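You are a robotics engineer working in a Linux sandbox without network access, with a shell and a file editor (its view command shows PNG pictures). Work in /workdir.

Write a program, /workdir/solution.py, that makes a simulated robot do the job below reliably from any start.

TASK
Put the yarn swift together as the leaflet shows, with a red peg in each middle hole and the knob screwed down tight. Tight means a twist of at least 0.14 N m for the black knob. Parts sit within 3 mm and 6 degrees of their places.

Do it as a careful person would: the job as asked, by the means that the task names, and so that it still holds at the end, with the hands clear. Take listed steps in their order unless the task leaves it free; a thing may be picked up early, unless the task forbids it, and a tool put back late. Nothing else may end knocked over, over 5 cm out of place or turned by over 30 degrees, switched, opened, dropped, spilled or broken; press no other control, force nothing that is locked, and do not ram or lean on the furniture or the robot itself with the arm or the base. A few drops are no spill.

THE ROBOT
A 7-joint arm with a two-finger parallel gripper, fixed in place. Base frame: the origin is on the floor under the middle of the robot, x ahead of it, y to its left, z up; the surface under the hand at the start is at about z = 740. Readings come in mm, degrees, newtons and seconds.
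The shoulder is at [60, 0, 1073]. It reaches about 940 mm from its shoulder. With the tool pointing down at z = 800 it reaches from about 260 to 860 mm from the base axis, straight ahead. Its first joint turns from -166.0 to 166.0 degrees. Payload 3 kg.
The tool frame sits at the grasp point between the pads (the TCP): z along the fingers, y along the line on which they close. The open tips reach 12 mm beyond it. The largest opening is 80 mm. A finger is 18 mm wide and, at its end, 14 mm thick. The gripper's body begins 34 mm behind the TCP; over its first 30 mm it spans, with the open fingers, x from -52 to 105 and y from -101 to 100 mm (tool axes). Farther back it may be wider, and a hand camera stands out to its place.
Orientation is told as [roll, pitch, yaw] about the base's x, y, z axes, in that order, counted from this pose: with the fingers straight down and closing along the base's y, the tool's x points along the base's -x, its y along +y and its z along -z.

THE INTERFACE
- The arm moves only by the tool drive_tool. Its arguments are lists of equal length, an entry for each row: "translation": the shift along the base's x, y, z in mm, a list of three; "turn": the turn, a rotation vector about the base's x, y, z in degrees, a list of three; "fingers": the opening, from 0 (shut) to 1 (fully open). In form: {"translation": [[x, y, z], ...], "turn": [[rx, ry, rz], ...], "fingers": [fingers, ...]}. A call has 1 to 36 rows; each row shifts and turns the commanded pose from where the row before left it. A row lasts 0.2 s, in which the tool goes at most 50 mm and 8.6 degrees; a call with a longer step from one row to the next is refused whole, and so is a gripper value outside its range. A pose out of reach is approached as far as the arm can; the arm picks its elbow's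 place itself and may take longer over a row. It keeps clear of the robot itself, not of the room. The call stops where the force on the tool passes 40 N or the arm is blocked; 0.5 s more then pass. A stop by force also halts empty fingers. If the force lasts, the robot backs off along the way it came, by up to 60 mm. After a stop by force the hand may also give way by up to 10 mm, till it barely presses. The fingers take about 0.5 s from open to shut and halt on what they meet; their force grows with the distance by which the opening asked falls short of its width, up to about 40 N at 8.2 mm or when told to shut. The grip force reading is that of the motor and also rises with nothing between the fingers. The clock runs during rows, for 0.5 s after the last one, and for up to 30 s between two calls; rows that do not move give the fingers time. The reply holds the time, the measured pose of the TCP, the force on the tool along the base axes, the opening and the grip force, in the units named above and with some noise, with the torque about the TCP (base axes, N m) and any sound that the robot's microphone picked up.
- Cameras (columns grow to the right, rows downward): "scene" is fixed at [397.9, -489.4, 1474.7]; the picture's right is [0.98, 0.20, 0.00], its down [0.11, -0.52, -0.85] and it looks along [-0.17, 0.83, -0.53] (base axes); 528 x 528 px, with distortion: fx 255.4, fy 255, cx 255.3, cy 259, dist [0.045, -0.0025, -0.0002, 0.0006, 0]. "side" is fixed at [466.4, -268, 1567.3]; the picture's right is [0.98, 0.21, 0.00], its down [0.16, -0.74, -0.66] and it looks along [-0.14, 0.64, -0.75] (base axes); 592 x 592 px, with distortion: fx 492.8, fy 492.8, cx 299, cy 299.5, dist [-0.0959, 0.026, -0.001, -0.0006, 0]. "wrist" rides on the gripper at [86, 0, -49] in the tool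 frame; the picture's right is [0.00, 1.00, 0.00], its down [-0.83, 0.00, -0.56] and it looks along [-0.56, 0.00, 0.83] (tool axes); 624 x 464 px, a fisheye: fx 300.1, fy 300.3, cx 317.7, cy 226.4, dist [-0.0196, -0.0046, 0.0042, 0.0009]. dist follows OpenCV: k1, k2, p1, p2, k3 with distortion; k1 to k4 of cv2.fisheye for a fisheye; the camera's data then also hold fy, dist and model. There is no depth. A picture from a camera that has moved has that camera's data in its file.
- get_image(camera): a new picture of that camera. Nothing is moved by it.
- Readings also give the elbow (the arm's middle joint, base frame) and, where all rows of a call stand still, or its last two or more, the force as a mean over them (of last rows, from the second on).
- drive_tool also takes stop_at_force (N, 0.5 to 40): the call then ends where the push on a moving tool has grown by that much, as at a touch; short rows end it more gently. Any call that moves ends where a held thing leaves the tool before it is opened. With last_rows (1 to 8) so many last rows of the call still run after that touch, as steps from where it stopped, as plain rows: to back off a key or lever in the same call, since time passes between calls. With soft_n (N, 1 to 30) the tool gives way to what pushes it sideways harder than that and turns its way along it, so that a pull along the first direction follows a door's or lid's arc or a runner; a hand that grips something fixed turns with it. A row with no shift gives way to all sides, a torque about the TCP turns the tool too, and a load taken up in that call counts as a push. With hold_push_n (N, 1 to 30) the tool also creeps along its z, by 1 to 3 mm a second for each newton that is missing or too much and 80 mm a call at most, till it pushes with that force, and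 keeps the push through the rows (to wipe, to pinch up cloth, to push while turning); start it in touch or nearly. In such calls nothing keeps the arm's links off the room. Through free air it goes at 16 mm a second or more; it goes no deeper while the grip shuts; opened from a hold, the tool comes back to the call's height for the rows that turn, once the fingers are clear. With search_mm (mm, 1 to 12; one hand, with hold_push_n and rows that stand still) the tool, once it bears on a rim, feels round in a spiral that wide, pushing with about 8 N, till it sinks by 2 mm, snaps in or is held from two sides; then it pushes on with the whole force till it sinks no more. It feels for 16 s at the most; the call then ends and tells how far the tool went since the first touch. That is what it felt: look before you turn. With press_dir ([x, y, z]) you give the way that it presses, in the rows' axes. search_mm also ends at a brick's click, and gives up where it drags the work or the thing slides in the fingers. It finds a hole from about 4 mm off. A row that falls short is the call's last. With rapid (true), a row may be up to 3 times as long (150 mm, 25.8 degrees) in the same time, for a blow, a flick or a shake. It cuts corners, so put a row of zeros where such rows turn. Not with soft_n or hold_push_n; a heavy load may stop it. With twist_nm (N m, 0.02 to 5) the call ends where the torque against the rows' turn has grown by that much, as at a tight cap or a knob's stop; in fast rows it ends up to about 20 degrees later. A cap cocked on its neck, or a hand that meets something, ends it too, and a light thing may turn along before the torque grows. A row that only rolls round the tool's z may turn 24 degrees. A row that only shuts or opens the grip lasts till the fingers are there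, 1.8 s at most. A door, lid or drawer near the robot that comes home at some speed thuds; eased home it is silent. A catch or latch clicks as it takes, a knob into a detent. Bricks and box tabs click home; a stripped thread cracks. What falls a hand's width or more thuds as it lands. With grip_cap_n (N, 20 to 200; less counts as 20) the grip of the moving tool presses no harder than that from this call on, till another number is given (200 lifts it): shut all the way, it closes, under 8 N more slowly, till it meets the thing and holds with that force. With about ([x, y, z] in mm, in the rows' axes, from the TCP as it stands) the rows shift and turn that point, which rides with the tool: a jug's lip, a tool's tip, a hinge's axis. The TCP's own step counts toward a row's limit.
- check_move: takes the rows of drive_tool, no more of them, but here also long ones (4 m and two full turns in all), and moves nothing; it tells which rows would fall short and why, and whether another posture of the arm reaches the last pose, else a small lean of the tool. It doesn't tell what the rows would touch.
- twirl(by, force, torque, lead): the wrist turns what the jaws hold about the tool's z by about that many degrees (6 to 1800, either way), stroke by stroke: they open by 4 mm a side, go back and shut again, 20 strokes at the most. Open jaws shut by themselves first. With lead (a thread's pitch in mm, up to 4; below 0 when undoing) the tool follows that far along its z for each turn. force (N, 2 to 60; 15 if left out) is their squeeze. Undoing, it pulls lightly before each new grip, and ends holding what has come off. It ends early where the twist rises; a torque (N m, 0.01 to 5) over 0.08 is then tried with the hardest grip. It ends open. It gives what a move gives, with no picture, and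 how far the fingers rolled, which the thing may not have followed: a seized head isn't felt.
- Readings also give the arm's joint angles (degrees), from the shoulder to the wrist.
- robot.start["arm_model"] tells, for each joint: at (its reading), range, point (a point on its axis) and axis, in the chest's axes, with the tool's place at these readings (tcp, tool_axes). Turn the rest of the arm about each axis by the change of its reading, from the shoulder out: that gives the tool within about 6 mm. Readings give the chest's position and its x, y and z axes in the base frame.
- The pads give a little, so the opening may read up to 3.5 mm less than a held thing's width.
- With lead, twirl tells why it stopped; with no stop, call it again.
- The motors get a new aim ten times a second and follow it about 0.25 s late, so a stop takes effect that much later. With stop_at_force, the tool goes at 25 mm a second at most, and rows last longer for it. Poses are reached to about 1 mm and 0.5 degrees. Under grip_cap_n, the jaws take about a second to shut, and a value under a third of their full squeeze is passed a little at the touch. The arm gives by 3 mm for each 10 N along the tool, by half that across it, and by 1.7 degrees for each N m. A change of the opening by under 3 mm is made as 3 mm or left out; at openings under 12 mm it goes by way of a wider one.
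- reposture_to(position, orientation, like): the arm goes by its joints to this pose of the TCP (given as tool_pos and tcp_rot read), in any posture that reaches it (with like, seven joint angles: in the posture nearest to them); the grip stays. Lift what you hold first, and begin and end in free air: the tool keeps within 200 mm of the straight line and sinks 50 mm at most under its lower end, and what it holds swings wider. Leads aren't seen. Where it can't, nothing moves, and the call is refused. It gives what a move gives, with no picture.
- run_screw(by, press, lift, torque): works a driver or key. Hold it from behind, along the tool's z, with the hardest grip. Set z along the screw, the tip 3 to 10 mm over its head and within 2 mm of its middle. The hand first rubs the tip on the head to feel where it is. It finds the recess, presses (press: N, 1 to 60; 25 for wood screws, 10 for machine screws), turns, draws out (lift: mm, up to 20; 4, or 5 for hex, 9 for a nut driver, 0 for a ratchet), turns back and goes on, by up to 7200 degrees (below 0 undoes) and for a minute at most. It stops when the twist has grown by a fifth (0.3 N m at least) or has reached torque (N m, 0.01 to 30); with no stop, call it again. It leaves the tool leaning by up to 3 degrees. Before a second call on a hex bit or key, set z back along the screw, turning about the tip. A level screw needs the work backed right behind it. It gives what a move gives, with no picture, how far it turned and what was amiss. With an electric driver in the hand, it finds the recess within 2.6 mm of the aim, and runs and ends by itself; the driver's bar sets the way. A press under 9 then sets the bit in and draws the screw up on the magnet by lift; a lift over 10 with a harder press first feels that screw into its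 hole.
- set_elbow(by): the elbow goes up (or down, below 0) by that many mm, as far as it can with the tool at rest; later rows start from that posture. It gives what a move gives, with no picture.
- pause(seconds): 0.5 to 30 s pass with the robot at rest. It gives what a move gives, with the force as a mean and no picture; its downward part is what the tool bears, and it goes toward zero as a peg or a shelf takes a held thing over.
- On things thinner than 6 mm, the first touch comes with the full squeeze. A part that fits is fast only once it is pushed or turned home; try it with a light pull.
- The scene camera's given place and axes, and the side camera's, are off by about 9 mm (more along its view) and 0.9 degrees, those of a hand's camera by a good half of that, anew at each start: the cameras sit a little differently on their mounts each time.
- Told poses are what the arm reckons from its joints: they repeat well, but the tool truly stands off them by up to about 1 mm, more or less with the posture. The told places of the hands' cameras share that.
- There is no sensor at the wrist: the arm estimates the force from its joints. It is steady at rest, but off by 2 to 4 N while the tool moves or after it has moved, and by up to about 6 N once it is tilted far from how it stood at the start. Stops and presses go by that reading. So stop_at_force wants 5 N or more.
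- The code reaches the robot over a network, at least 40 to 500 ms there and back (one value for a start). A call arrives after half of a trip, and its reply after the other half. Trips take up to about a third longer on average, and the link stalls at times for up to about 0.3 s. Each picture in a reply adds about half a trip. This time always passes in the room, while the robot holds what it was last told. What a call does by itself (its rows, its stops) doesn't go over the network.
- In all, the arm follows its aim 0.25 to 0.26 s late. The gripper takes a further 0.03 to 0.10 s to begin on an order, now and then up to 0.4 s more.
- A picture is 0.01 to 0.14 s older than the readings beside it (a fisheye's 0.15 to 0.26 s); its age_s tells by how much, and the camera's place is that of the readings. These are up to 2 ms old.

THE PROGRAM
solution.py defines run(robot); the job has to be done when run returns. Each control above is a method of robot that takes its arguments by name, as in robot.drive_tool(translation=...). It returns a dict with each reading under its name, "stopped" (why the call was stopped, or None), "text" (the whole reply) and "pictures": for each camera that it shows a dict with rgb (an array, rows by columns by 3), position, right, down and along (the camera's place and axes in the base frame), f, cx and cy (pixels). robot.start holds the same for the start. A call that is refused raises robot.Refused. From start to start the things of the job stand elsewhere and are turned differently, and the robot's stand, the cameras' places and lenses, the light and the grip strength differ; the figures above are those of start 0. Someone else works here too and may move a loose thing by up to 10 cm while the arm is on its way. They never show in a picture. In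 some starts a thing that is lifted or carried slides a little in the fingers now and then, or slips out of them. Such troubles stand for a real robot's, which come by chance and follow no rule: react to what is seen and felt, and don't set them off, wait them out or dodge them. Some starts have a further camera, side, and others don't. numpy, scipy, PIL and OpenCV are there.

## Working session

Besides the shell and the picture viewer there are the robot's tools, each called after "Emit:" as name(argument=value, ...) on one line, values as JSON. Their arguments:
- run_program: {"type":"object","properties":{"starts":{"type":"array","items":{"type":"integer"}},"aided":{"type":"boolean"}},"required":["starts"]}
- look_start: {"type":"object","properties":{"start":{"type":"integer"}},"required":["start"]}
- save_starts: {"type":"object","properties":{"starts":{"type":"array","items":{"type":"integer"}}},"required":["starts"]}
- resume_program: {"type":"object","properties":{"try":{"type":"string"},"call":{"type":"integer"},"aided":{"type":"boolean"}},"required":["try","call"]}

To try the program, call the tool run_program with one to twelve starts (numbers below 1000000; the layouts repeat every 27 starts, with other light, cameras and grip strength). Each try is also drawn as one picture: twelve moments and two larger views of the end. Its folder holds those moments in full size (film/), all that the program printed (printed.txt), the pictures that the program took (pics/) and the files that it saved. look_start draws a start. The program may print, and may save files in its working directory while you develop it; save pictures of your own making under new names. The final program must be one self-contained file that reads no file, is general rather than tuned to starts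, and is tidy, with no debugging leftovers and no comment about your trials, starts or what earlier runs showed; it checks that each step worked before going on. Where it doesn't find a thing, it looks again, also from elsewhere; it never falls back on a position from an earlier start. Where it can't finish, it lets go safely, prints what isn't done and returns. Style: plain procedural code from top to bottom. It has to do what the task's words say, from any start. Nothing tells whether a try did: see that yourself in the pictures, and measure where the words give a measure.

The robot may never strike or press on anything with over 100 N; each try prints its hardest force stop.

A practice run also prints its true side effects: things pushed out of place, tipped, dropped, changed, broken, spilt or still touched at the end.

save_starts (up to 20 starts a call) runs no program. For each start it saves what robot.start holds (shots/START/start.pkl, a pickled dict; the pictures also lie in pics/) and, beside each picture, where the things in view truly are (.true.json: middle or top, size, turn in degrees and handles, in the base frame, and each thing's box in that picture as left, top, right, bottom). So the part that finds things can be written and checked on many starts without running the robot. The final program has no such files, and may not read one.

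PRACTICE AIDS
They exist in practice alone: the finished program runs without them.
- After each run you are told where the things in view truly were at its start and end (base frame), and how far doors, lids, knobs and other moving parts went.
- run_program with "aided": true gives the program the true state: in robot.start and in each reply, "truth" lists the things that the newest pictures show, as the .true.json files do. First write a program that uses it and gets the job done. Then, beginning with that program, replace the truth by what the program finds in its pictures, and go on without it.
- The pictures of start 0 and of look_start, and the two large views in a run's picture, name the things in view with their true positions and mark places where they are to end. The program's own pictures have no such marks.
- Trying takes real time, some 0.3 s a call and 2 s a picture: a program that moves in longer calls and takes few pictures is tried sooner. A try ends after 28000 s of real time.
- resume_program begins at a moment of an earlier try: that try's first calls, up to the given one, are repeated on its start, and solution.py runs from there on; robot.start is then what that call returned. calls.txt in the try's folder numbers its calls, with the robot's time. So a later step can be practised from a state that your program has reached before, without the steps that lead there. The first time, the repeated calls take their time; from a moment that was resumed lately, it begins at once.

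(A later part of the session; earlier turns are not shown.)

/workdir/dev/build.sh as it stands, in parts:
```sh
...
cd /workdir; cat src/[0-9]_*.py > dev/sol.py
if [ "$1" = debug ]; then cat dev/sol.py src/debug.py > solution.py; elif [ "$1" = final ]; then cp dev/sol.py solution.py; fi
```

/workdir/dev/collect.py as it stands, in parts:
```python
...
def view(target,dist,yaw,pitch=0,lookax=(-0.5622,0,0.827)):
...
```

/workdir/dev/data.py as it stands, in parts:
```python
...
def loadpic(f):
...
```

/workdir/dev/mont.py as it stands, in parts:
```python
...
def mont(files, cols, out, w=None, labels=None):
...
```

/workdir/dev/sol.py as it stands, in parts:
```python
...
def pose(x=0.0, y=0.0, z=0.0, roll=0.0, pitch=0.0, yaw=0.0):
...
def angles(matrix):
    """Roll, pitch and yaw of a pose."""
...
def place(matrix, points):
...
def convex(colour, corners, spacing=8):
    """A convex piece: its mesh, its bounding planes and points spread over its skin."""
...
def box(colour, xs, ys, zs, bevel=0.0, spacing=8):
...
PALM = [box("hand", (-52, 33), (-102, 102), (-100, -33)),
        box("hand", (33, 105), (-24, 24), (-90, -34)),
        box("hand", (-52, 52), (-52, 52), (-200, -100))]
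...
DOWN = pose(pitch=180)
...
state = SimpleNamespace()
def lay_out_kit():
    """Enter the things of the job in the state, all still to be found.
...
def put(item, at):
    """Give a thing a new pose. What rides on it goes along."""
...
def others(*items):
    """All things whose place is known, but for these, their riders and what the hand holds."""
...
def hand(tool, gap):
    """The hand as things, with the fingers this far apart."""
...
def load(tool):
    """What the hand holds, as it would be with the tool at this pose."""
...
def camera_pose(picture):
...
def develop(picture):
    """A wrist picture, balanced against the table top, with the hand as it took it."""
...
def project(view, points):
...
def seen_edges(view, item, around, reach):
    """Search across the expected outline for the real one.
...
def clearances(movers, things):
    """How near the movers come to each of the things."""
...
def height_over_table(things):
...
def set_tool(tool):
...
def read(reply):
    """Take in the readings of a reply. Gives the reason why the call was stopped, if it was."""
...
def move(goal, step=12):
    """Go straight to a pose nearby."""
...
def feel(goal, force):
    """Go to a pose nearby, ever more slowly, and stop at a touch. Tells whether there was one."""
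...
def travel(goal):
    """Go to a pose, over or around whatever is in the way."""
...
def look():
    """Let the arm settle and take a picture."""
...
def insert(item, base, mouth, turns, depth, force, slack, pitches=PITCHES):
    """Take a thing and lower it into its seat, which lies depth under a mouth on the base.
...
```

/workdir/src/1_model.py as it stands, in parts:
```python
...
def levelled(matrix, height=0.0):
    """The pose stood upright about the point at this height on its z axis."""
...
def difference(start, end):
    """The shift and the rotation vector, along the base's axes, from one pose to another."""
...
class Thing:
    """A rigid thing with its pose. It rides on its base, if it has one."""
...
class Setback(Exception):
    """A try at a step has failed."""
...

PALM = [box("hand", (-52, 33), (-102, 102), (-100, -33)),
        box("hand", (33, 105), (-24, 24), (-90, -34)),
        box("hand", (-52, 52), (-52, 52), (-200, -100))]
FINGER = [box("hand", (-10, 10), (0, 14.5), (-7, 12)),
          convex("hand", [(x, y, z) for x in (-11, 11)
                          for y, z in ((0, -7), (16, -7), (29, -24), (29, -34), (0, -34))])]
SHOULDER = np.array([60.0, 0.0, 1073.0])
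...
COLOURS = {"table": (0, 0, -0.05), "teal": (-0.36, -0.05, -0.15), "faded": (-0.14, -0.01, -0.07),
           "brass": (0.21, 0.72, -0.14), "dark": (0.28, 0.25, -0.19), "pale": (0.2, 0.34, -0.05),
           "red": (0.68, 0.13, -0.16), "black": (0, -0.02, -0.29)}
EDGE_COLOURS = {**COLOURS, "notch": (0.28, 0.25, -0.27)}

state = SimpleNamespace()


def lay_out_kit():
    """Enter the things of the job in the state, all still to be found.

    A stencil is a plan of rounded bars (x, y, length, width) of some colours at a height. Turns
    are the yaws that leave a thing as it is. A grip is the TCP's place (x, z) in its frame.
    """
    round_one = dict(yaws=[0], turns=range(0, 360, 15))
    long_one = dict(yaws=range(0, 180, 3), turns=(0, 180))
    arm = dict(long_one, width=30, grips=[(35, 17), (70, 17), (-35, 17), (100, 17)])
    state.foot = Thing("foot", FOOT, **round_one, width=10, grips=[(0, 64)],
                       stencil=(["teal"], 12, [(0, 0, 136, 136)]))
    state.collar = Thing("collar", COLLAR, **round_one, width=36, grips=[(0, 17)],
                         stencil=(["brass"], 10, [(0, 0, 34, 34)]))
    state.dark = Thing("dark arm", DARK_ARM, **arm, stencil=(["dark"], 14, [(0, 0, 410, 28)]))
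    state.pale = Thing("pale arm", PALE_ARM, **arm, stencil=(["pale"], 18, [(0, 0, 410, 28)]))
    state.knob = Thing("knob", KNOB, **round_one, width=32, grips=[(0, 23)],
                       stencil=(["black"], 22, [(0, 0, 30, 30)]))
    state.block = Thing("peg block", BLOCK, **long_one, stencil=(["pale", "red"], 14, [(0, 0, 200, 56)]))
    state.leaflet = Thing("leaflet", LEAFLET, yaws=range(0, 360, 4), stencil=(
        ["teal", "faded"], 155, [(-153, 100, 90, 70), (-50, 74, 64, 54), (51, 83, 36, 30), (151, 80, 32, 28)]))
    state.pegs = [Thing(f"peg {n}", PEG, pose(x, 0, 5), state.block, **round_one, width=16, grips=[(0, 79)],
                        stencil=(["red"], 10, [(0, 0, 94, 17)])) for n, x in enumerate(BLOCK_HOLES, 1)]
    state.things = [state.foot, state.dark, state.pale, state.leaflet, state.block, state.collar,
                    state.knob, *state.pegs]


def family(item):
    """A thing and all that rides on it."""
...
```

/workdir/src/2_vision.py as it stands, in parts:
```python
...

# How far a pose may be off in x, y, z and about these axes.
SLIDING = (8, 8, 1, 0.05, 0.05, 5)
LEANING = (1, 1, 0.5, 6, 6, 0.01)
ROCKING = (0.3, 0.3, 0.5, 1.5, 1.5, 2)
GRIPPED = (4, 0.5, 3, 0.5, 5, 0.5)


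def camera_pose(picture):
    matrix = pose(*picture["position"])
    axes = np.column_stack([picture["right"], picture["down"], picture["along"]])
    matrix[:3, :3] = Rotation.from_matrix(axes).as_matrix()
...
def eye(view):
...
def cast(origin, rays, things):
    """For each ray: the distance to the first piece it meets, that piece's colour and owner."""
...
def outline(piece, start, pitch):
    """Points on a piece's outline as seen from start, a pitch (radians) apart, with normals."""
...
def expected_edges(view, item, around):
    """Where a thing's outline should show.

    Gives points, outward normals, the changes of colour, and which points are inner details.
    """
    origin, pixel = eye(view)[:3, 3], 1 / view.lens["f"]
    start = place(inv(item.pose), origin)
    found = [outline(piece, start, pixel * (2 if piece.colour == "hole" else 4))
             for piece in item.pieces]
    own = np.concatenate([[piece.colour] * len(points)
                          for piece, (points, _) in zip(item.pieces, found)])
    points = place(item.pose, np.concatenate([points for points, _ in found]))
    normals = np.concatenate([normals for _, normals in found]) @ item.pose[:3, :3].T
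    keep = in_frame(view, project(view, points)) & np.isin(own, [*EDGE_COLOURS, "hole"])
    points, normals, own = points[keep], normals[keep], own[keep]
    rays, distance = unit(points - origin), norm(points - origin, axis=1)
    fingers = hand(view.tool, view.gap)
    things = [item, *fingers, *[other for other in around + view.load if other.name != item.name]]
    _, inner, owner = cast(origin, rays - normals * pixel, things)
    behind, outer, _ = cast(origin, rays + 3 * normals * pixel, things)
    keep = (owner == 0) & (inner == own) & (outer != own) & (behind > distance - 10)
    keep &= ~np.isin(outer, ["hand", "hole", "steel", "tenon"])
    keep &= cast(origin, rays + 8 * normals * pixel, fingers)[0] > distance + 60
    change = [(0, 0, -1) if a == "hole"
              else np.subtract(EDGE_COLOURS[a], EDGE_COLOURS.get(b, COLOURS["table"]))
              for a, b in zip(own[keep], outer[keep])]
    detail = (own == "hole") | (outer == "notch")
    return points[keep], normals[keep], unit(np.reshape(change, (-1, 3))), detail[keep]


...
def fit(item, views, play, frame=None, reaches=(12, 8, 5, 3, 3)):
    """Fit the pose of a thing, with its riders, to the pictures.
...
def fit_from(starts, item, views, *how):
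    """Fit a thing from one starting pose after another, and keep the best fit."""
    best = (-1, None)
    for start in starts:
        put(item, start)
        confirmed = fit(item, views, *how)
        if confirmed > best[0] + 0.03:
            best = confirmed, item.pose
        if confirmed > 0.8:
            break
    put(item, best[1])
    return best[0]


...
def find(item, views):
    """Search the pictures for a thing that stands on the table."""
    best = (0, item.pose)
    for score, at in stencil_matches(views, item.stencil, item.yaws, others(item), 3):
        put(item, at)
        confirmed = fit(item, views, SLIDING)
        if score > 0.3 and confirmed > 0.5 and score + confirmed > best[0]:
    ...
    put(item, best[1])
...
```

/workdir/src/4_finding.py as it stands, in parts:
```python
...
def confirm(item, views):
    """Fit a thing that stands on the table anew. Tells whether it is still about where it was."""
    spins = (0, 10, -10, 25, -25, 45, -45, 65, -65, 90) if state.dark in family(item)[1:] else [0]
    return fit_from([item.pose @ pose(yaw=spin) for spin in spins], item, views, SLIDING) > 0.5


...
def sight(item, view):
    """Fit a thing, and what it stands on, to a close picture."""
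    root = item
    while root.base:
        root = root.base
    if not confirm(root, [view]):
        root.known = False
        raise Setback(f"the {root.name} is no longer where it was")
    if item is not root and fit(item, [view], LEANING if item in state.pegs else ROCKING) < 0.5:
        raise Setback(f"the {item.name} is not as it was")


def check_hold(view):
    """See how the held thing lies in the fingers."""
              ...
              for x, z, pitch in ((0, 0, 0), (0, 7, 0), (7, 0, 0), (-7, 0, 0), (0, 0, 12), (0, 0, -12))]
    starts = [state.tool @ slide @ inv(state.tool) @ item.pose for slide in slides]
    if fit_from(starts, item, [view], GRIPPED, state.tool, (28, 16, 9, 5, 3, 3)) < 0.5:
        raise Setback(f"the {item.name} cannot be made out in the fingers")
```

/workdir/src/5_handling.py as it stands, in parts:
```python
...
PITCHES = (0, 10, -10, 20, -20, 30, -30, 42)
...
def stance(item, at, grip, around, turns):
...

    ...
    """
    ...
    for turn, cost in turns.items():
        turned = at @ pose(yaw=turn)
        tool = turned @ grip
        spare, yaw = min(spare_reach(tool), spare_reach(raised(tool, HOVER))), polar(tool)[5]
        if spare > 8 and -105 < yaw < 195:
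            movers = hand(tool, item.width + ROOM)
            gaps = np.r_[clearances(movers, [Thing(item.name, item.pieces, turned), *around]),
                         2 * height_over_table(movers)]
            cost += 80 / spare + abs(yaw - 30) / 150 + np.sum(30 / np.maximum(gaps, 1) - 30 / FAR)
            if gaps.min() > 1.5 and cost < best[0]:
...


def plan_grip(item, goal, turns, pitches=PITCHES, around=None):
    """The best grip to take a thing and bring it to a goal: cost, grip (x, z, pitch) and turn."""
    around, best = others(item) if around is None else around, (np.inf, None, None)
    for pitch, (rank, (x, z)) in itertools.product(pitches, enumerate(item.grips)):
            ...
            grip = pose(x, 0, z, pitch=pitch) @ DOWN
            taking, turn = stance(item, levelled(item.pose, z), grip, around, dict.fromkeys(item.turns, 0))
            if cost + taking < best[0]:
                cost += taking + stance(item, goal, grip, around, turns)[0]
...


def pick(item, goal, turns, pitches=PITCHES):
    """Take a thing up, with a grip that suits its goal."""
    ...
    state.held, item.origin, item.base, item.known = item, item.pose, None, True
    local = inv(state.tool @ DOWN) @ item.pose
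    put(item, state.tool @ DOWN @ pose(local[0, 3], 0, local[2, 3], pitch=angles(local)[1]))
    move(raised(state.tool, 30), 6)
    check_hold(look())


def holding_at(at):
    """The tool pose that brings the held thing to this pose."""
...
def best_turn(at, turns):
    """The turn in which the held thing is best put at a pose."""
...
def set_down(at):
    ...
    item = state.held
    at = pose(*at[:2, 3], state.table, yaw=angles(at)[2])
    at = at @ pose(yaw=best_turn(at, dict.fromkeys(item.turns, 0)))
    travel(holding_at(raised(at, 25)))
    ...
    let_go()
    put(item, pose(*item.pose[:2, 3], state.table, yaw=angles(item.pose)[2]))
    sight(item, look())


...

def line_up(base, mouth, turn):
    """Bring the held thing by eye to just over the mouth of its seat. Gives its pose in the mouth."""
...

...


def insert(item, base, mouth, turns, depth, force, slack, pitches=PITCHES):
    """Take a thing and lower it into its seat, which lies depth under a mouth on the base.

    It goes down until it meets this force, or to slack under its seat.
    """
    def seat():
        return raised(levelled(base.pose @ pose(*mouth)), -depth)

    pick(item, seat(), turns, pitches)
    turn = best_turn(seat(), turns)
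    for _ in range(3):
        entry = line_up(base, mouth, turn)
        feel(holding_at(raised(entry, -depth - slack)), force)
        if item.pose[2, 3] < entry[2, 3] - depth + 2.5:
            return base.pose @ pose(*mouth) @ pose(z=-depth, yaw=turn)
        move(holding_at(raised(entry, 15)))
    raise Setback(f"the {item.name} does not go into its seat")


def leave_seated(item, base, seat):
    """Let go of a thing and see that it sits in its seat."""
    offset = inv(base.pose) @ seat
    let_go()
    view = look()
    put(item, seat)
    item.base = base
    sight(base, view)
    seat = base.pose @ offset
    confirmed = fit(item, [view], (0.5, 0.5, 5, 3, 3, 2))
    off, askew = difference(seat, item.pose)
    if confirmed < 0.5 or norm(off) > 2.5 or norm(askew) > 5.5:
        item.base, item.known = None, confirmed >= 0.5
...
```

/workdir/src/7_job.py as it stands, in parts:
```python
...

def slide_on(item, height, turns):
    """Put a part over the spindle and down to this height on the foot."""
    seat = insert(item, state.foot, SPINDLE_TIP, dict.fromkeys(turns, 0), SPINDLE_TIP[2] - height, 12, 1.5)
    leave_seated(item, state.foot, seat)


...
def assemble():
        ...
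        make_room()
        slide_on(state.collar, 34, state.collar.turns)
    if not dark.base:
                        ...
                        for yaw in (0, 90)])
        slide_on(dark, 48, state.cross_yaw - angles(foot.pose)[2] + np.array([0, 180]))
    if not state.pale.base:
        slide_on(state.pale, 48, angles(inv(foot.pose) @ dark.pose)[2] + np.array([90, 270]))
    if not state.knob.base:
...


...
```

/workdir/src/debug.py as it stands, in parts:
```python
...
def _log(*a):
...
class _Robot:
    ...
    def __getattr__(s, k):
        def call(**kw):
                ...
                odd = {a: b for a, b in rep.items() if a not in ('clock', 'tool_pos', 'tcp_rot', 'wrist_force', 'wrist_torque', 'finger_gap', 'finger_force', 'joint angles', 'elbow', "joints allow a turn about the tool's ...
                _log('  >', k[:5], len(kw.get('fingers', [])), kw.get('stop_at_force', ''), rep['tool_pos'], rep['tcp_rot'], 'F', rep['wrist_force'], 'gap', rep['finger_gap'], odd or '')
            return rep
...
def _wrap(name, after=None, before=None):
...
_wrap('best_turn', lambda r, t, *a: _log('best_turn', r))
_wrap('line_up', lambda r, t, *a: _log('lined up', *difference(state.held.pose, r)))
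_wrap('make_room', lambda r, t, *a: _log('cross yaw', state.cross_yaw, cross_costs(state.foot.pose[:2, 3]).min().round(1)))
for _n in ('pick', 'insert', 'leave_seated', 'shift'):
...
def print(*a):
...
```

```bash
cd /workdir && cat > dev/rp.py <<'EOF'
"""replay helpers: restore the program state at picture p of a debug run"""
import sys,glob,pickle,json; sys.path.insert(0,'/workdir/dev')
from data import loadpic
from mont import mont
import sol; from sol import *
np.set_printoptions(precision=2,suppress=True,linewidth=200)
def six(m): return np.r_[m[:3,3],angles(m)].round(2)
def rdir(r): return glob.glob(f'/workdir/runs/{r}')[0] if glob.glob(f'/workdir/runs/{r}') else glob.glob(f'/workdir/runs/{r}*')[0]
def restore(run,p):
    d0=rdir(run); d={q:s for n,q,s in pickle.load(open(d0+'/snaps.pkl','rb'))}[p]
    lay_out_kit(); by={t.name:t for t in state.things}
    for name,at,base,known,origin in d['things']: vars(by[name]).update(pose=at,base=by.get(base),known=known,origin=origin)
    vars(state).update({k:v for k,v in d.items() if k not in('things','held','ground')})
    state.held=by.get(d['held']); state.ground=None if d['ground'] is None else ConvexHull(d['ground'])
    F=sorted(glob.glob(d0+'/pics/*_wrist.png'))[1:]
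    pic=loadpic(F[p-1]); set_tool(camera_pose(pic)@inv(state.told_mount))
    return develop(pic)
def picfile(run,p): return sorted(glob.glob(rdir(run)+'/pics/*_wrist.png'))[p]
def overlay(view,things,k=2,reach=3,crop=None):
    im=(np.clip(view.rgb**(1/2.2)*0.7,0,1)**0.8*255).astype(np.uint8)[:,:,::-1]; im=cv2.resize(im,None,fx=k,fy=k,interpolation=cv2.INTER_CUBIC)
    for it in things:
        E=seen_edges(view,it,others(),reach)
        if not E: continue
        pts,sl,off,found=(np.concatenate(c) for c in zip(*E))
        for p,o,f in zip(project(view,pts),off,found):
            col=(255,0,255) if not f else (0,255,0) if abs(o)<0.5 else (0,255,255) if o>0 else (255,128,0)
            cv2.circle(im,(int(((p[0]+.5)*k-.5)*16),int(((p[1]+.5)*k-.5)*16)),24,col,-1,cv2.LINE_AA,4)
    if crop: im=im[crop[1]*k:crop[3]*k,crop[0]*k:crop[2]*k]
    return im
EOF
cat > /tmp/a.py <<'EOF'
from rp import *
ims=[]
for p in (51,53,56):
    v=restore('013',p)
    if p==53: put(state.held,state.tool@DOWN@pose(0,0.55,-79))
    ims.append(overlay(v,[state.held]+others(),3,3,(220,170,420,464)))
mont(ims,3,'view/o.png')
EOF
dev/py /tmp/a.py
```

```text
(no output)
```

View /workdir/view/o.png

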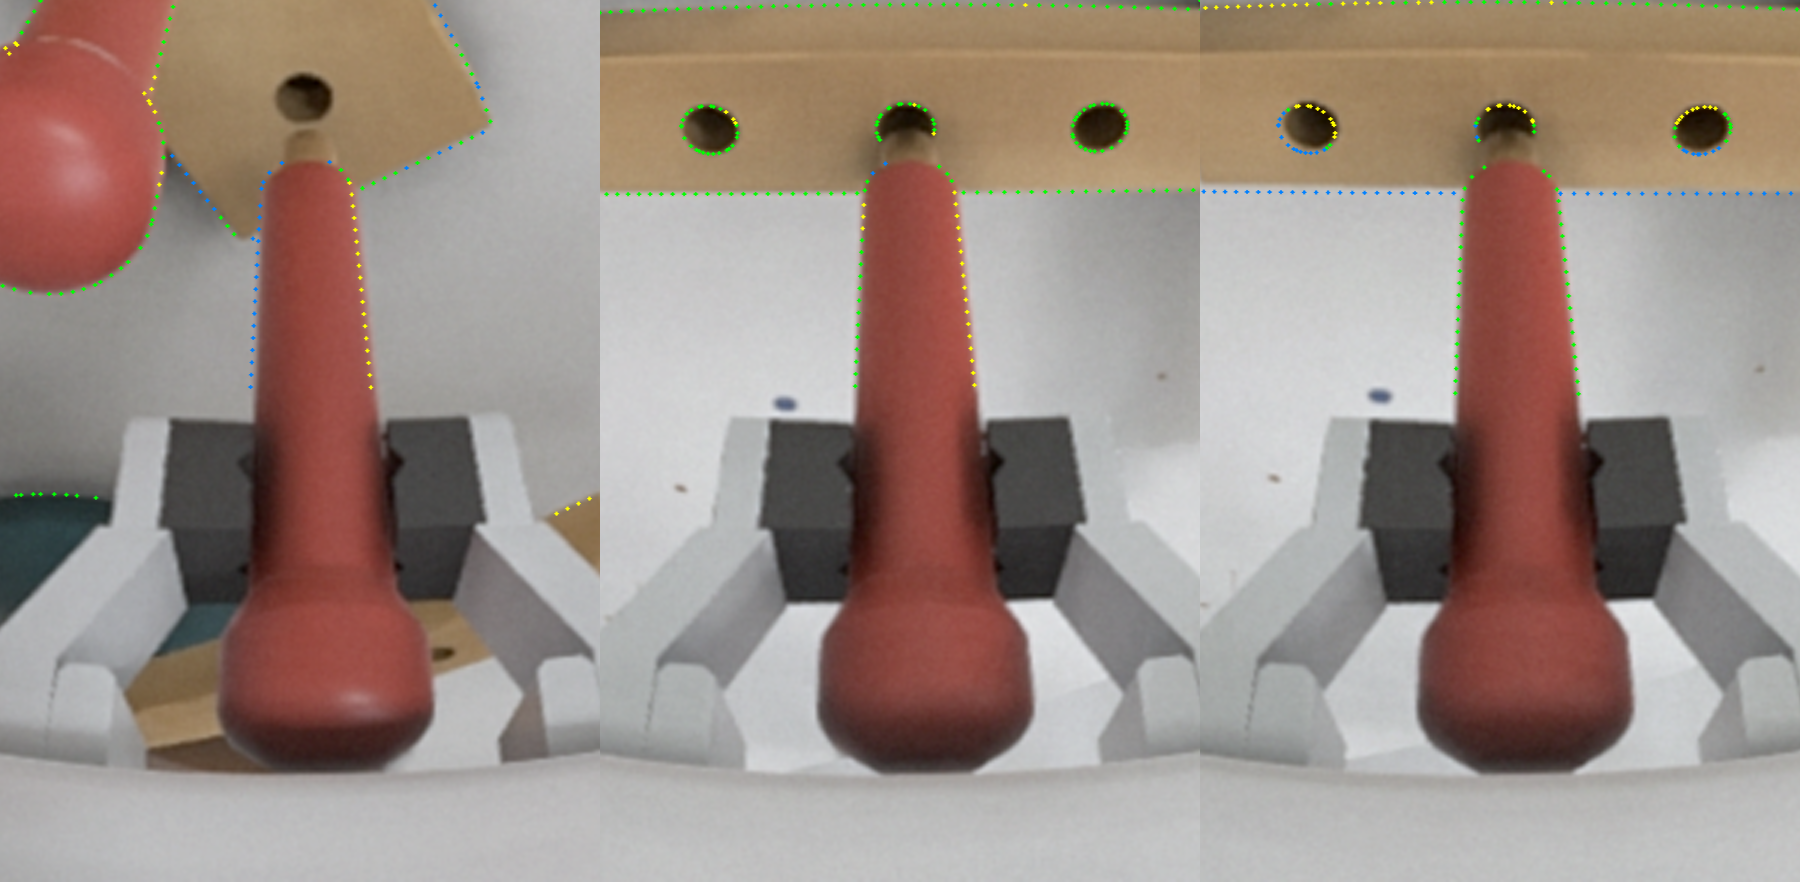

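```bash
cd /workdir && cat > /tmp/a.py <<'EOF'
from rp import *
ims=[]
FING=[box("pad", (-9.5, 9.5), (0, 14.5), (-8, 12)),
          convex("hand", [(x, y, z) for x in (-10, 10)
                          for y, z in ((5, -8), (15, -6), (29, -24), (29, -34), (15, -34), (15,-21))])]
for p in (53,49):
    v=restore('013',p)
    im=overlay(v,[],3)
    for t in hand(v.tool,v.gap):
        for pc in (t.pieces if t.name=='palm' else FING):
            pts,n=outline(pc,place(inv(t.pose),eye(v)[:3,3]),0.005) if pc is not PALM[1] else (np.zeros((0,3)),0)
            for q in project(v,place(t.pose,pts)):
                if abs(q).max()<2000: cv2.circle(im,(int(q[0]*3+1),int(q[1]*3+1)),1,(0,255,0) if pc.colour=='pad' else (255,0,0),-1)
    ims.append(im[260*3:,160*3:480*3])
mont(ims,2,'view/o.png')
EOF
dev/py /tmp/a.py
```

```text
(no output)
```

View /workdir/view/o.png

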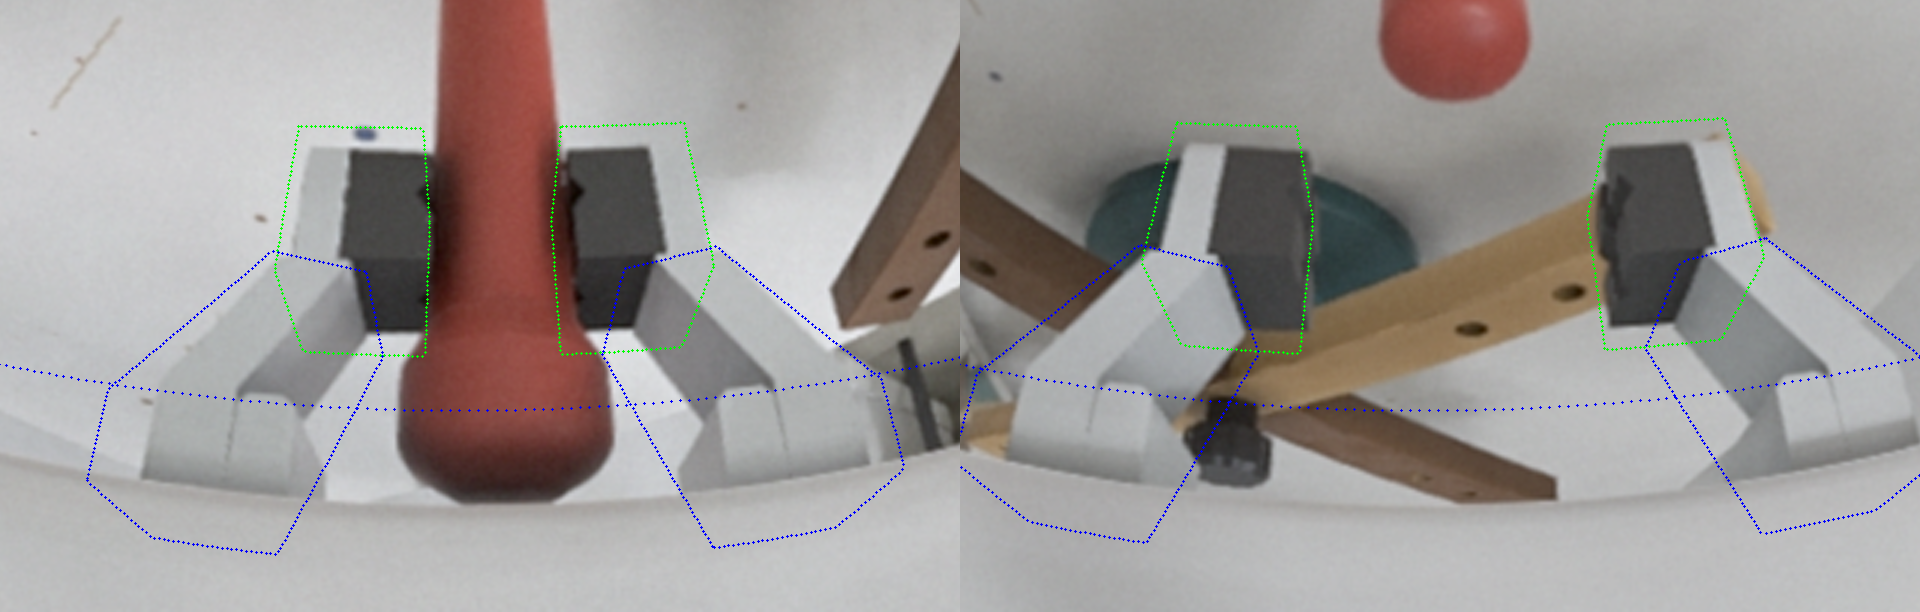

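```bash
cd /workdir && python3 - <<'EOF'
p='src/1_model.py'; s=open(p).read()
s=s.replace('''PALM = [box("hand", (-52, 33), (-102, 102), (-100, -33)),''','''PALM = [convex("hand", [(x, y, z) for y in (-102, 102)
                        for x, z in ((-52, -34), (15, -34), (33, -40), (33, -100), (-52, -100))]),''')
s=s.replace('''FINGER = [box("hand", (-10, 10), (0, 14.5), (-7, 12)),
          convex("hand", [(x, y, z) for x in (-11, 11)
                          for y, z in ((0, -7), (16, -7), (29, -24), (29, -34), (0, -34))])]''','''FINGER = [box("pad", (-9.5, 9.5), (0, 14.5), (-6, 12)),
          convex("hand", [(x, y, z) for x in (-10, 10)
                          for y, z in ((7, -6), (15, -6), (29, -24), (29, -36), (12, -36))])]''')
open(p,'w').write(s)
p='src/2_vision.py'; s=open(p).read()
s=s.replace('''    keep &= ~np.isin(outer, ["hand", "hole", "steel", "tenon"])
    keep &= cast(origin, rays + 8 * normals * pixel, fingers)[0] > distance + 60
''','''    keep &= ~np.isin(outer, ["pad", "hole", "steel", "tenon"])
    beside, part, _ = cast(origin, rays + 6 * normals * pixel, fingers)
    keep &= beside > distance + np.where(part == "pad", 60, -15)
''')
open(p,'w').write(s)
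EOF
cat > /tmp/a.py <<'EOF'
from rp import *
ims=[]
for p in (51,52,53,56,66,67,68):
    v=restore('013',p); it=state.held
    for st in (pose(0,0.55,-79),pose(-5,0.55,-72,0,3),pose(5,0,-82,0,-5)):
        put(it,state.tool@DOWN@st); q=fit(it,[v],GRIPPED,state.tool,(28,16,9,5,3,3)); print(p,round(q,2),six(inv(state.tool@DOWN)@it.pose))
    if p in(51,53,66): ims.append(overlay(v,[state.held],3,3,(220,190,420,464)))
mont(ims,3,'view/o.png')
EOF
dev/py /tmp/a.py
```

```text
51 0.83 [  0.21   0.42 -79.05  -0.28   0.16  -0.02]
51 0.83 [  0.11   0.43 -78.95  -0.26   0.13  -0.03]
51 0.84 [  0.26   0.4  -79.02  -0.28  -0.06  -0.01]
52 0.86 [ -0.88   0.5  -78.82  -0.2    0.27  -0.07]
52 0.84 [ -1.07   0.5  -78.79  -0.2    0.37  -0.07]
52 0.88 [ -0.66   0.53 -78.82  -0.17   0.12  -0.06]
53 0.84 [ -1.55   0.51 -78.78  -0.19   0.66  -0.06]
53 0.83 [ -2.64   0.51 -78.73  -0.19   1.39  -0.04]
53 0.84 [ -1.11   0.51 -78.76  -0.18   0.36  -0.05]
56 0.87 [ -0.82   0.69 -78.81  -0.07   0.21  -0.07]
56 0.84 [ -1.47   0.66 -78.78  -0.09   0.6   -0.06]
56 0.86 [ -1.08   0.65 -78.79  -0.09   0.34  -0.07]
66 0.87 [ -1.06   0.66 -78.77  -0.04   0.32  -0.06]
66 0.84 [ -3.64   0.67 -78.75  -0.04   1.95  -0.03]
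66 0.87 [ -1.94   0.69 -78.8   -0.02   0.8   -0.05]
67 0.88 [ -0.32   0.61 -78.83  -0.06  -0.09  -0.06]
67 0.87 [ -0.37   0.62 -78.82  -0.06  -0.06  -0.06]
67 0.87 [ -0.32   0.61 -78.86  -0.06  -0.09  -0.06]
68 0.88 [ -0.13   0.79 -78.84   0.05  -0.15  -0.08]
68 0.88 [ -0.7    0.77 -78.8    0.03   0.18  -0.08]
68 0.88 [ -0.1    0.8  -78.83   0.05  -0.18  -0.08]
```

View /workdir/view/o.png

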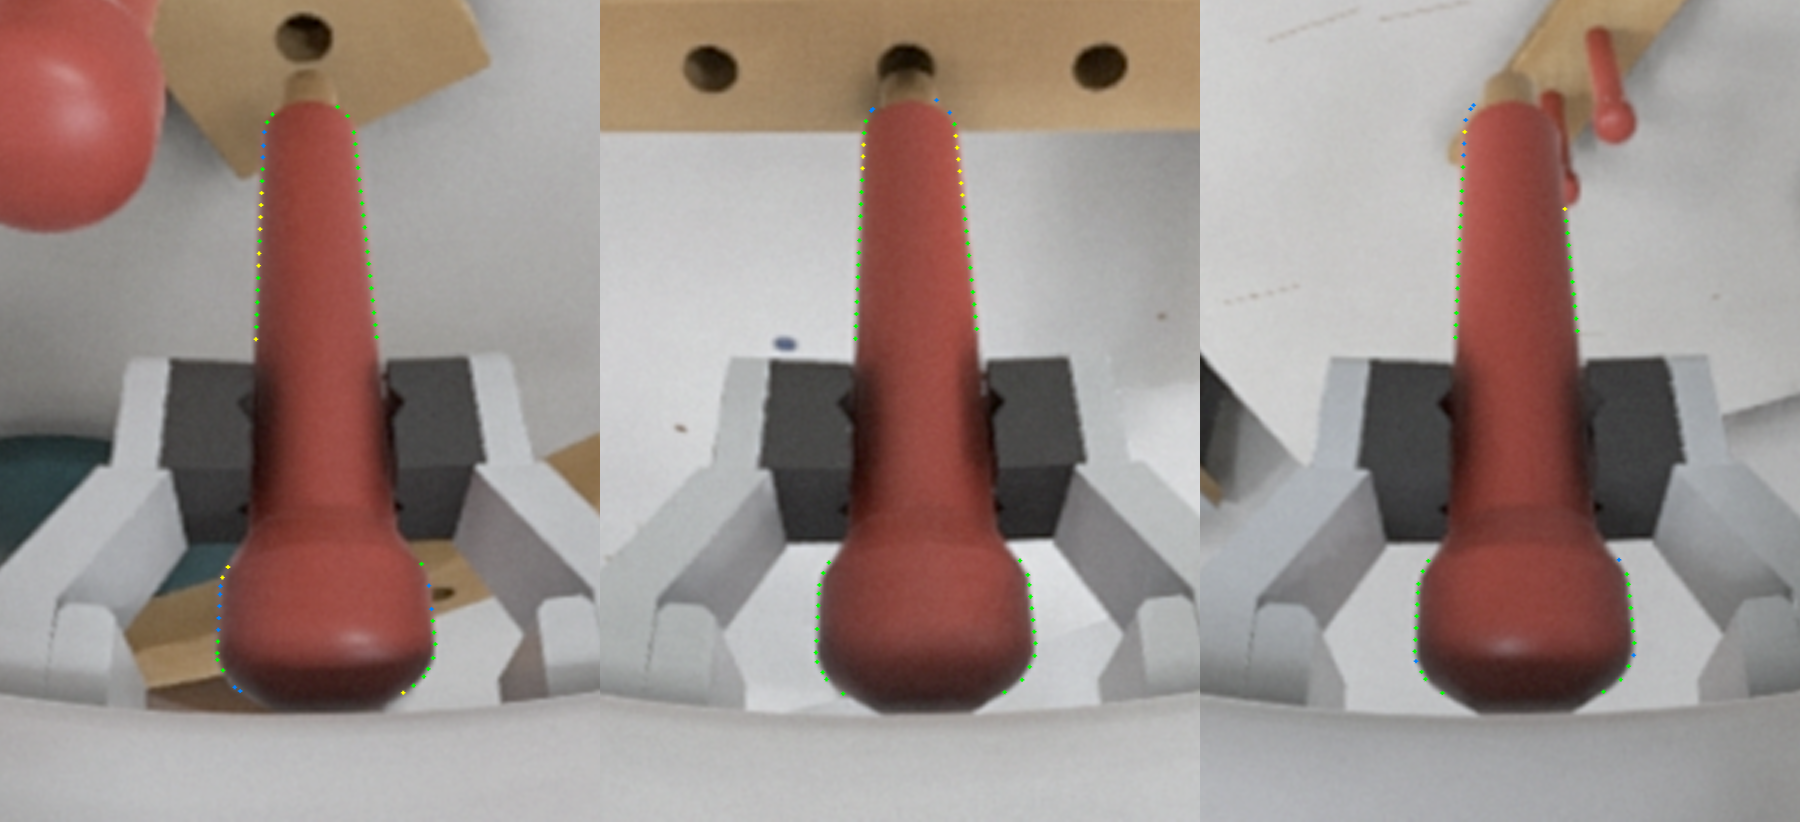

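```bash
cd /workdir && python3 - <<'EOF'
p='src/1_model.py'; s=open(p).read()
s=s.replace('''EDGE_COLOURS = {**COLOURS, "notch": (0.28, 0.25, -0.27)}''','''EDGE_COLOURS = {**COLOURS, "notch": (0.28, 0.25, -0.27), "tenon": (0.24, 0.36, -0.14)}''')
open(p,'w').write(s)
p='src/2_vision.py'; s=open(p).read()
s=s.replace('''["pad", "hole", "steel", "tenon"]''','''["pad", "hole", "steel"]''')
s=s.replace('''np.isin(own, [*EDGE_COLOURS, "hole"])''','''np.isin(own, [*COLOURS, "notch", "hole"])''')
s=s.replace('''    detail = (own == "hole") | (outer == "notch")''','''    detail = (own == "hole") | np.isin(outer, ["notch", "tenon"])''')
open(p,'w').write(s)
EOF
dev/py /tmp/a.py
```

```text
51 0.85 [  0.55   0.44 -79.02  -0.26  -0.17  -0.02]
51 0.86 [  0.49   0.43 -78.95  -0.26  -0.15  -0.02]
51 0.85 [  0.56   0.43 -78.98  -0.25  -0.26  -0.01]
52 0.9 [  0.43   0.55 -78.78  -0.16  -0.52  -0.07]
52 0.9 [  0.41   0.55 -78.75  -0.17  -0.52  -0.07]
52 0.9 [  0.42   0.52 -78.78  -0.18  -0.52  -0.06]
53 0.9 [  0.45   0.63 -78.72  -0.11  -0.54  -0.06]
53 0.9 [  0.43   0.63 -78.68  -0.11  -0.55  -0.05]
53 0.9 [  0.46   0.6  -78.72  -0.12  -0.56  -0.05]
56 0.9 [  0.4    0.71 -78.77  -0.05  -0.51  -0.07]
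56 0.9 [  0.41   0.72 -78.74  -0.04  -0.54  -0.06]
56 0.9 [  0.44   0.71 -78.77  -0.05  -0.56  -0.06]
66 0.9 [  0.5    0.52 -78.81  -0.12  -0.58  -0.05]
66 0.9 [  0.51   0.52 -78.78  -0.12  -0.59  -0.04]
66 0.9 [  0.53   0.5  -78.84  -0.12  -0.6   -0.04]
67 0.89 [  0.63   0.65 -78.9   -0.03  -0.61  -0.04]
67 0.89 [  0.61   0.64 -78.83  -0.04  -0.64  -0.04]
67 0.89 [  0.62   0.64 -78.87  -0.03  -0.64  -0.04]
68 0.9 [  0.46   0.79 -78.82   0.04  -0.5   -0.09]
68 0.9 [  0.46   0.79 -78.78   0.04  -0.52  -0.09]
68 0.9 [  0.5    0.77 -78.81   0.04  -0.54  -0.09]
```

```bash
cd /workdir && python3 - <<'EOF'
def sub(p,*pairs):
    s=open(p).read()
    for a,b in pairs:
        assert a in s,(p,a)
        s=s.replace(a,b)
    open(p,'w').write(s)
sub('src/2_vision.py',('''# How far a pose may be off in x, y, z and about these axes.
SLIDING = (8, 8, 1, 0.05, 0.05, 5)
LEANING = (1, 1, 0.5, 6, 6, 0.01)
ROCKING = (0.3, 0.3, 0.5, 1.5, 1.5, 2)
GRIPPED = (4, 0.5, 3, 0.5, 5, 0.5)

''',''),('''    best = (0, item.pose)
    for score, at in stencil''','''    best = (0, item.pose)
    for score, at in stencil'''))
sub('src/1_model.py',('''state = SimpleNamespace()
''','''# How far a pose may be off in x, y, z and about these axes.
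SLIDING = (8, 8, 1, 0.02, 0.02, 5)
SLIDING_ROUND = (8, 8, 1, 0.02, 0.02, 0.01)
LEANING = (0.5, 0.5, 0.5, 6, 6, 0.01)
ROCKING = (0.02, 0.02, 0.5, 2, 2, 2)
NOTCHED = (0.1, 0.1, 0.2, 0.3, 0.3, 1)
GRIPPED = (4, 0.7, 3, 0.4, 5, 0.5)

state = SimpleNamespace()
'''),
('**arm, stencil=(["dark"]','**arm, play=ROCKING, stencil=(["dark"]'),
('**arm, stencil=(["pale"]','**arm, play=NOTCHED, stencil=(["pale"]'),
('''width=16, grips=[(0, 79)],
                        stencil''','''width=16, grips=[(0, 79)],
                        play=LEANING, stencil'''))
sub('src/4_finding.py',('''    spins = (0, 10, -10, 25, -25, 45, -45, 65, -65, 90) if state.dark in family(item)[1:] else [0]
    return fit_from([item.pose @ pose(yaw=spin) for spin in spins], item, views, SLIDING) > 0.5
''','''    crossed = state.dark in family(item)[1:]
    starts = [levelled(item.pose) @ pose(yaw=spin)
              for spin in ((0, 10, -10, 25, -25, 45, -45, 65, -65, 90) if crossed else [0])]
    return fit_from(starts, item, views, SLIDING if crossed or len(item.yaws) > 1 else SLIDING_ROUND) > 0.5
'''),('''    root = item
    while root.base:
        root = root.base
    if not confirm(root, [view]):
        root.known = False
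        raise Setback(f"the {root.name} is no longer where it was")
    if item is not root and fit(item, [view], LEANING if item in state.pegs else ROCKING) < 0.5:
        raise Setback(f"the {item.name} is not as it was")
''','''    if item.base:
        sight(item.base, view)
        if fit(item, [view], item.play) < 0.5:
            raise Setback(f"the {item.name} is not as it was")
    elif not confirm(item, [view]):
        item.known = False
        raise Setback(f"the {item.name} is no longer where it was")
'''),('''    starts = [state.tool @ slide @ inv(state.tool) @ item.pose for slide in slides]
''','''    local = inv(state.tool @ DOWN) @ item.pose
    centred = DOWN @ pose(local[0, 3], 0, local[2, 3], pitch=angles(local)[1])
    starts = [state.tool @ slide @ centred for slide in slides]
'''))
sub('src/2_vision.py',('''        if confirmed > 0.8:
            break''','''        if confirmed > 0.65:
            break'''))
sub('src/5_handling.py',('''        turned = at @ pose(yaw=turn)
        tool = turned @ grip
''','''        tool = at @ pose(yaw=turn) @ grip
'''),('''            gaps = np.r_[clearances(movers, [Thing(item.name, item.pieces, turned), *around]),
                         2 * height_over_table(movers)]
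''','''            gaps = np.r_[clearances(movers, around), 2 * height_over_table(movers)]
'''),('''grip, around, dict.fromkeys(item.turns, 0))
            if cost''','''grip, [item, *around],
                                  dict.fromkeys(item.turns, 0))
            if cost'''),
('''def plan_grip(item, goal, turns, pitches=PITCHES, around=None):''','''def plan_grip(item, goal, turns, pitches=PITCHES):'''),
('''others(item) if around is None else around,''','others(item),'),
('''    local = inv(state.tool @ DOWN) @ item.pose
    put(item, state.tool @ DOWN @ pose(local[0, 3], 0, local[2, 3], pitch=angles(local)[1]))
''',''),
('''    at = pose(*at[:2, 3], state.table, yaw=angles(at)[2])
''','''    at = levelled(at)
'''),
('''    put(item, pose(*item.pose[:2, 3], state.table, yaw=angles(item.pose)[2]))
''','''    put(item, pose(*item.pose[:2, 3], at[2, 3], yaw=angles(item.pose)[2]))
'''))
s=open('src/5_handling.py').read()
a=s.index('def line_up'); b=s.index('def leave_seated')
s=s[:a]+'''def insert(item, base, mouth, turns, depth, force, slack, pitches=PITCHES):
    """Take a thing and lower it into its seat, which lies depth under a mouth on the base.

    It goes down until it meets this force, or to slack under its seat. Gives the seat's pose.
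    """
    def over_mouth(height, turn=0):
        return pose(*place(base.pose, mouth), yaw=angles(base.pose)[2] + turn) @ pose(z=height)

    pick(item, over_mouth(-depth), turns, pitches)
    turn, height = best_turn(over_mouth(-depth), turns), 5
    travel(holding_at(over_mouth(25, turn)))
    for _ in range(4):
        for _ in range(6):
            view = look()
            check_hold(view)
            sight(base, view)
            off, askew = difference(item.pose, over_mouth(height, turn))
            if norm(off[:2]) < 0.45 and abs(off[2]) < 2.5 and norm(askew) < 0.8:
                break
            move(holding_at(over_mouth(height, turn)))
        feel(holding_at(over_mouth(-depth - slack, turn)), force)
        reached = item.pose[2, 3] - over_mouth(0)[2, 3]
        if reached < 2.5 - depth:
            return base.pose @ pose(*mouth) @ pose(z=-depth, yaw=turn)
        # The cross tips away under a push, so a peg has to go all the way back.
        height = 5 + (reached if base is state.foot else 0)
        move(holding_at(over_mouth(height, turn)))
    raise Setback(f"the {item.name} does not go into its seat")


'''+s[b:]
open('src/5_handling.py','w').write(s)
sub('src/7_job.py',('''def slide_on(item, height, turns):
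    """Put a part over the spindle and down to this height on the foot."""''','''def slide_on(item, base, height, turns):
    """Put a part over the spindle and down to this height on the foot, to ride on a base."""'''),
('leave_seated(item, state.foot, seat)','leave_seated(item, base, seat)'),
('slide_on(state.collar, 34','slide_on(state.collar, foot, 34'),('slide_on(dark, 48','slide_on(dark, foot, 48'),('slide_on(state.pale, 48','slide_on(state.pale, dark, 48'))
sub('src/debug.py',('''_wrap('line_up', lambda r, t, *a: _log('lined up', *difference(state.held.pose, r)))
''','''_wrap('feel', lambda r, t, goal, force: _log('feel', r, difference(state.tool, goal)[0].round(1)))
'''),("odd or '')","str(odd or '').replace('the force on the tool changed by as much as was asked', 'TOUCH')[:160 if 'asked;' not in str(odd) else 40])"))
EOF
cat > dev/sub.py <<'EOF'
def sub(p,*pairs):
    s=open('/workdir/src/'+p).read()
    for a,b in pairs:
        assert a in s,(p,a)
        s=s.replace(a,b)
    open('/workdir/src/'+p,'w').write(s)
def between(p,a,b,new):
    s=open('/workdir/src/'+p).read(); i=s.index(a); j=s.index(b,i+1) if b else len(s)
    open('/workdir/src/'+p,'w').write(s[:i]+new+s[j:])
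EOF
dev/build.sh debug && python3 -c "import solution"
```

```text
(no output)
```

Emit:
run_program(starts=[0,1,2,3], aided=true)

```text
start 0: the program ran to its end; ended at 606 s after 295 calls; force stops 0; side effects: none; picture: runs/014_start0/film.png
truly, at the start (base frame, mm): swift foot middle [425.0, 527.0, 781.0], turned -67.0 degrees; brass collar middle [296.0, 423.0, 747.0], turned 20.0 degrees; dark lower arm middle [58.0, 621.0, 750.0], turned -28.0 degrees; pale upper arm middle [465.0, 198.0, 750.0], turned -38.0 degrees; red peg middle [563.0, 327.0, 799.0], turned -7.0 degrees; red peg middle [613.0, 321.0, 799.0], turned -7.0 degrees; red peg middle [662.0, 316.0, 799.0], turned -7.0 degrees; red peg middle [712.0, 310.0, 799.0], turned -7.0 degrees; black knob middle [286.0, 597.0, 755.0], turned -119.0 degrees; peg block middle [638.0, 319.0, 749.0], turned -7.0 degrees
truly, at the end (base frame, mm): swift foot middle [426.0, 527.0, 781.0], turned -67.0 degrees; brass collar middle [426.0, 527.0, 781.0], turned 56.0 degrees; dark lower arm middle [426.0, 527.0, 798.0], turned 0.0 degrees; pale upper arm middle [425.0, 526.0, 798.0], turned -91.0 degrees; red peg middle [281.0, 526.0, 847.0], turned -45.0 degrees; red peg middle [427.0, 671.0, 847.0], turned 44.0 degrees; red peg middle [571.0, 527.0, 847.0], turned -44.0 degrees; red peg middle [423.0, 381.0, 847.0], turned -61.0 degrees; black knob middle [426.0, 527.0, 825.0], turned -113.0 degrees
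[295 p79] The yarn swift is put together.
calls 295 pics 79 clock 605 cpu 25

start 1: the program ran to its end; ended at 511 s after 269 calls; force stops 0; side effects: none; picture: runs/014_start1/film.png
truly, at the start (base frame, mm): swift foot middle [454.0, 612.0, 781.0], turned -69.0 degrees; brass collar middle [282.0, 589.0, 747.0], turned 49.0 degrees; dark lower arm middle [242.0, 512.0, 750.0], turned -45.0 degrees; pale upper arm middle [556.0, 213.0, 750.0], turned 124.0 degrees; red peg middle [735.0, 339.0, 799.0], turned -26.0 degrees; red peg middle [780.0, 317.0, 799.0], turned -26.0 degrees; red peg middle [825.0, 295.0, 799.0], turned -26.0 degrees; red peg middle [869.0, 273.0, 799.0], turned -26.0 degrees; black knob middle [210.0, 439.0, 755.0], turned -176.0 degrees
truly, at the end (base frame, mm): swift foot middle [410.0, 521.0, 781.0], turned -66.0 degrees; brass collar middle [410.0, 521.0, 781.0], turned 46.0 degrees; dark lower arm middle [410.0, 521.0, 798.0], turned -11.0 degrees; pale upper arm middle [410.0, 521.0, 798.0], turned 79.0 degrees; red peg middle [268.0, 548.0, 847.0], turned -56.0 degrees; red peg middle [439.0, 664.0, 847.0], turned 35.0 degrees; red peg middle [383.0, 379.0, 847.0], turned -55.0 degrees; red peg middle [553.0, 494.0, 847.0], turned 34.0 degrees; black knob middle [410.0, 521.0, 825.0], turned -162.0 degrees
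[269 p71] The yarn swift is put together.
calls 269 pics 71 clock 511 cpu 25

start 2: the program ran to its end; ended at 619 s after 300 calls; force stops 0; side effects: none; picture: runs/014_start2/film.png
truly, at the start (base frame, mm): swift foot middle [541.0, 521.0, 781.0], turned -130.0 degrees; brass collar middle [130.0, 499.0, 747.0], turned -17.0 degrees; dark lower arm middle [179.0, 601.0, 750.0], turned 125.0 degrees; pale upper arm middle [654.0, 132.0, 750.0], turned -50.0 degrees; red peg middle [692.0, 411.0, 799.0], turned -66.0 degrees; red peg middle [713.0, 366.0, 799.0], turned -66.0 degrees; red peg middle [733.0, 320.0, 799.0], turned -66.0 degrees; red peg middle [754.0, 275.0, 799.0], turned -66.0 degrees; black knob middle [257.0, 697.0, 755.0], turned -8.0 degrees
truly, at the end (base frame, mm): swift foot middle [495.0, 488.0, 781.0], turned -131.0 degrees; brass collar middle [495.0, 489.0, 781.0], turned -62.0 degrees; dark lower arm middle [495.0, 489.0, 798.0], turned 5.0 degrees; pale upper arm middle [494.0, 489.0, 798.0], turned -85.0 degrees; red peg middle [350.0, 476.0, 847.0], turned -40.0 degrees; red peg middle [482.0, 633.0, 847.0], turned -130.0 degrees; red peg middle [506.0, 344.0, 847.0], turned -130.0 degrees; red peg middle [639.0, 501.0, 847.0], turned -23.0 degrees; black knob middle [495.0, 488.0, 824.0], turned -34.0 degrees
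[133 p37] Setback: the knob is no longer where it was
[300 p81] The yarn swift is put together.
calls 300 pics 81 clock 619 cpu 27

start 3: the program ran to its end; ended at 626 s after 301 calls; force stops 0; side effects: none; picture: runs/014_start3/film.png
truly, at the start (base frame, mm): swift foot middle [463.0, 571.0, 781.0], turned 61.0 degrees; brass collar middle [384.0, 365.0, 747.0], turned -79.0 degrees; dark lower arm middle [302.0, 327.0, 750.0], turned -51.0 degrees; pale upper arm middle [666.0, 79.0, 750.0], turned 118.0 degrees; red peg middle [772.0, 301.0, 799.0], turned -63.0 degrees; red peg middle [794.0, 256.0, 799.0], turned -63.0 degrees; red peg middle [817.0, 212.0, 799.0], turned -63.0 degrees; red peg middle [840.0, 167.0, 799.0], turned -63.0 degrees; black knob middle [302.0, 504.0, 755.0], turned 178.0 degrees
truly, at the end (base frame, mm): swift foot middle [433.0, 524.0, 781.0], turned 72.0 degrees; brass collar middle [433.0, 524.0, 781.0], turned -69.0 degrees; dark lower arm middle [433.0, 524.0, 798.0], turned 0.0 degrees; pale upper arm middle [432.0, 525.0, 798.0], turned 90.0 degrees; red peg middle [288.0, 524.0, 847.0], turned -45.0 degrees; red peg middle [433.0, 670.0, 847.0], turned -135.0 degrees; red peg middle [432.0, 380.0, 847.0], turned -135.0 degrees; red peg middle [578.0, 525.0, 847.0], turned -13.0 degrees; black knob middle [433.0, 524.0, 825.0], turned -152.0 degrees
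[301 p80] The yarn swift is put together.
calls 301 pics 80 clock 625 cpu 26
```

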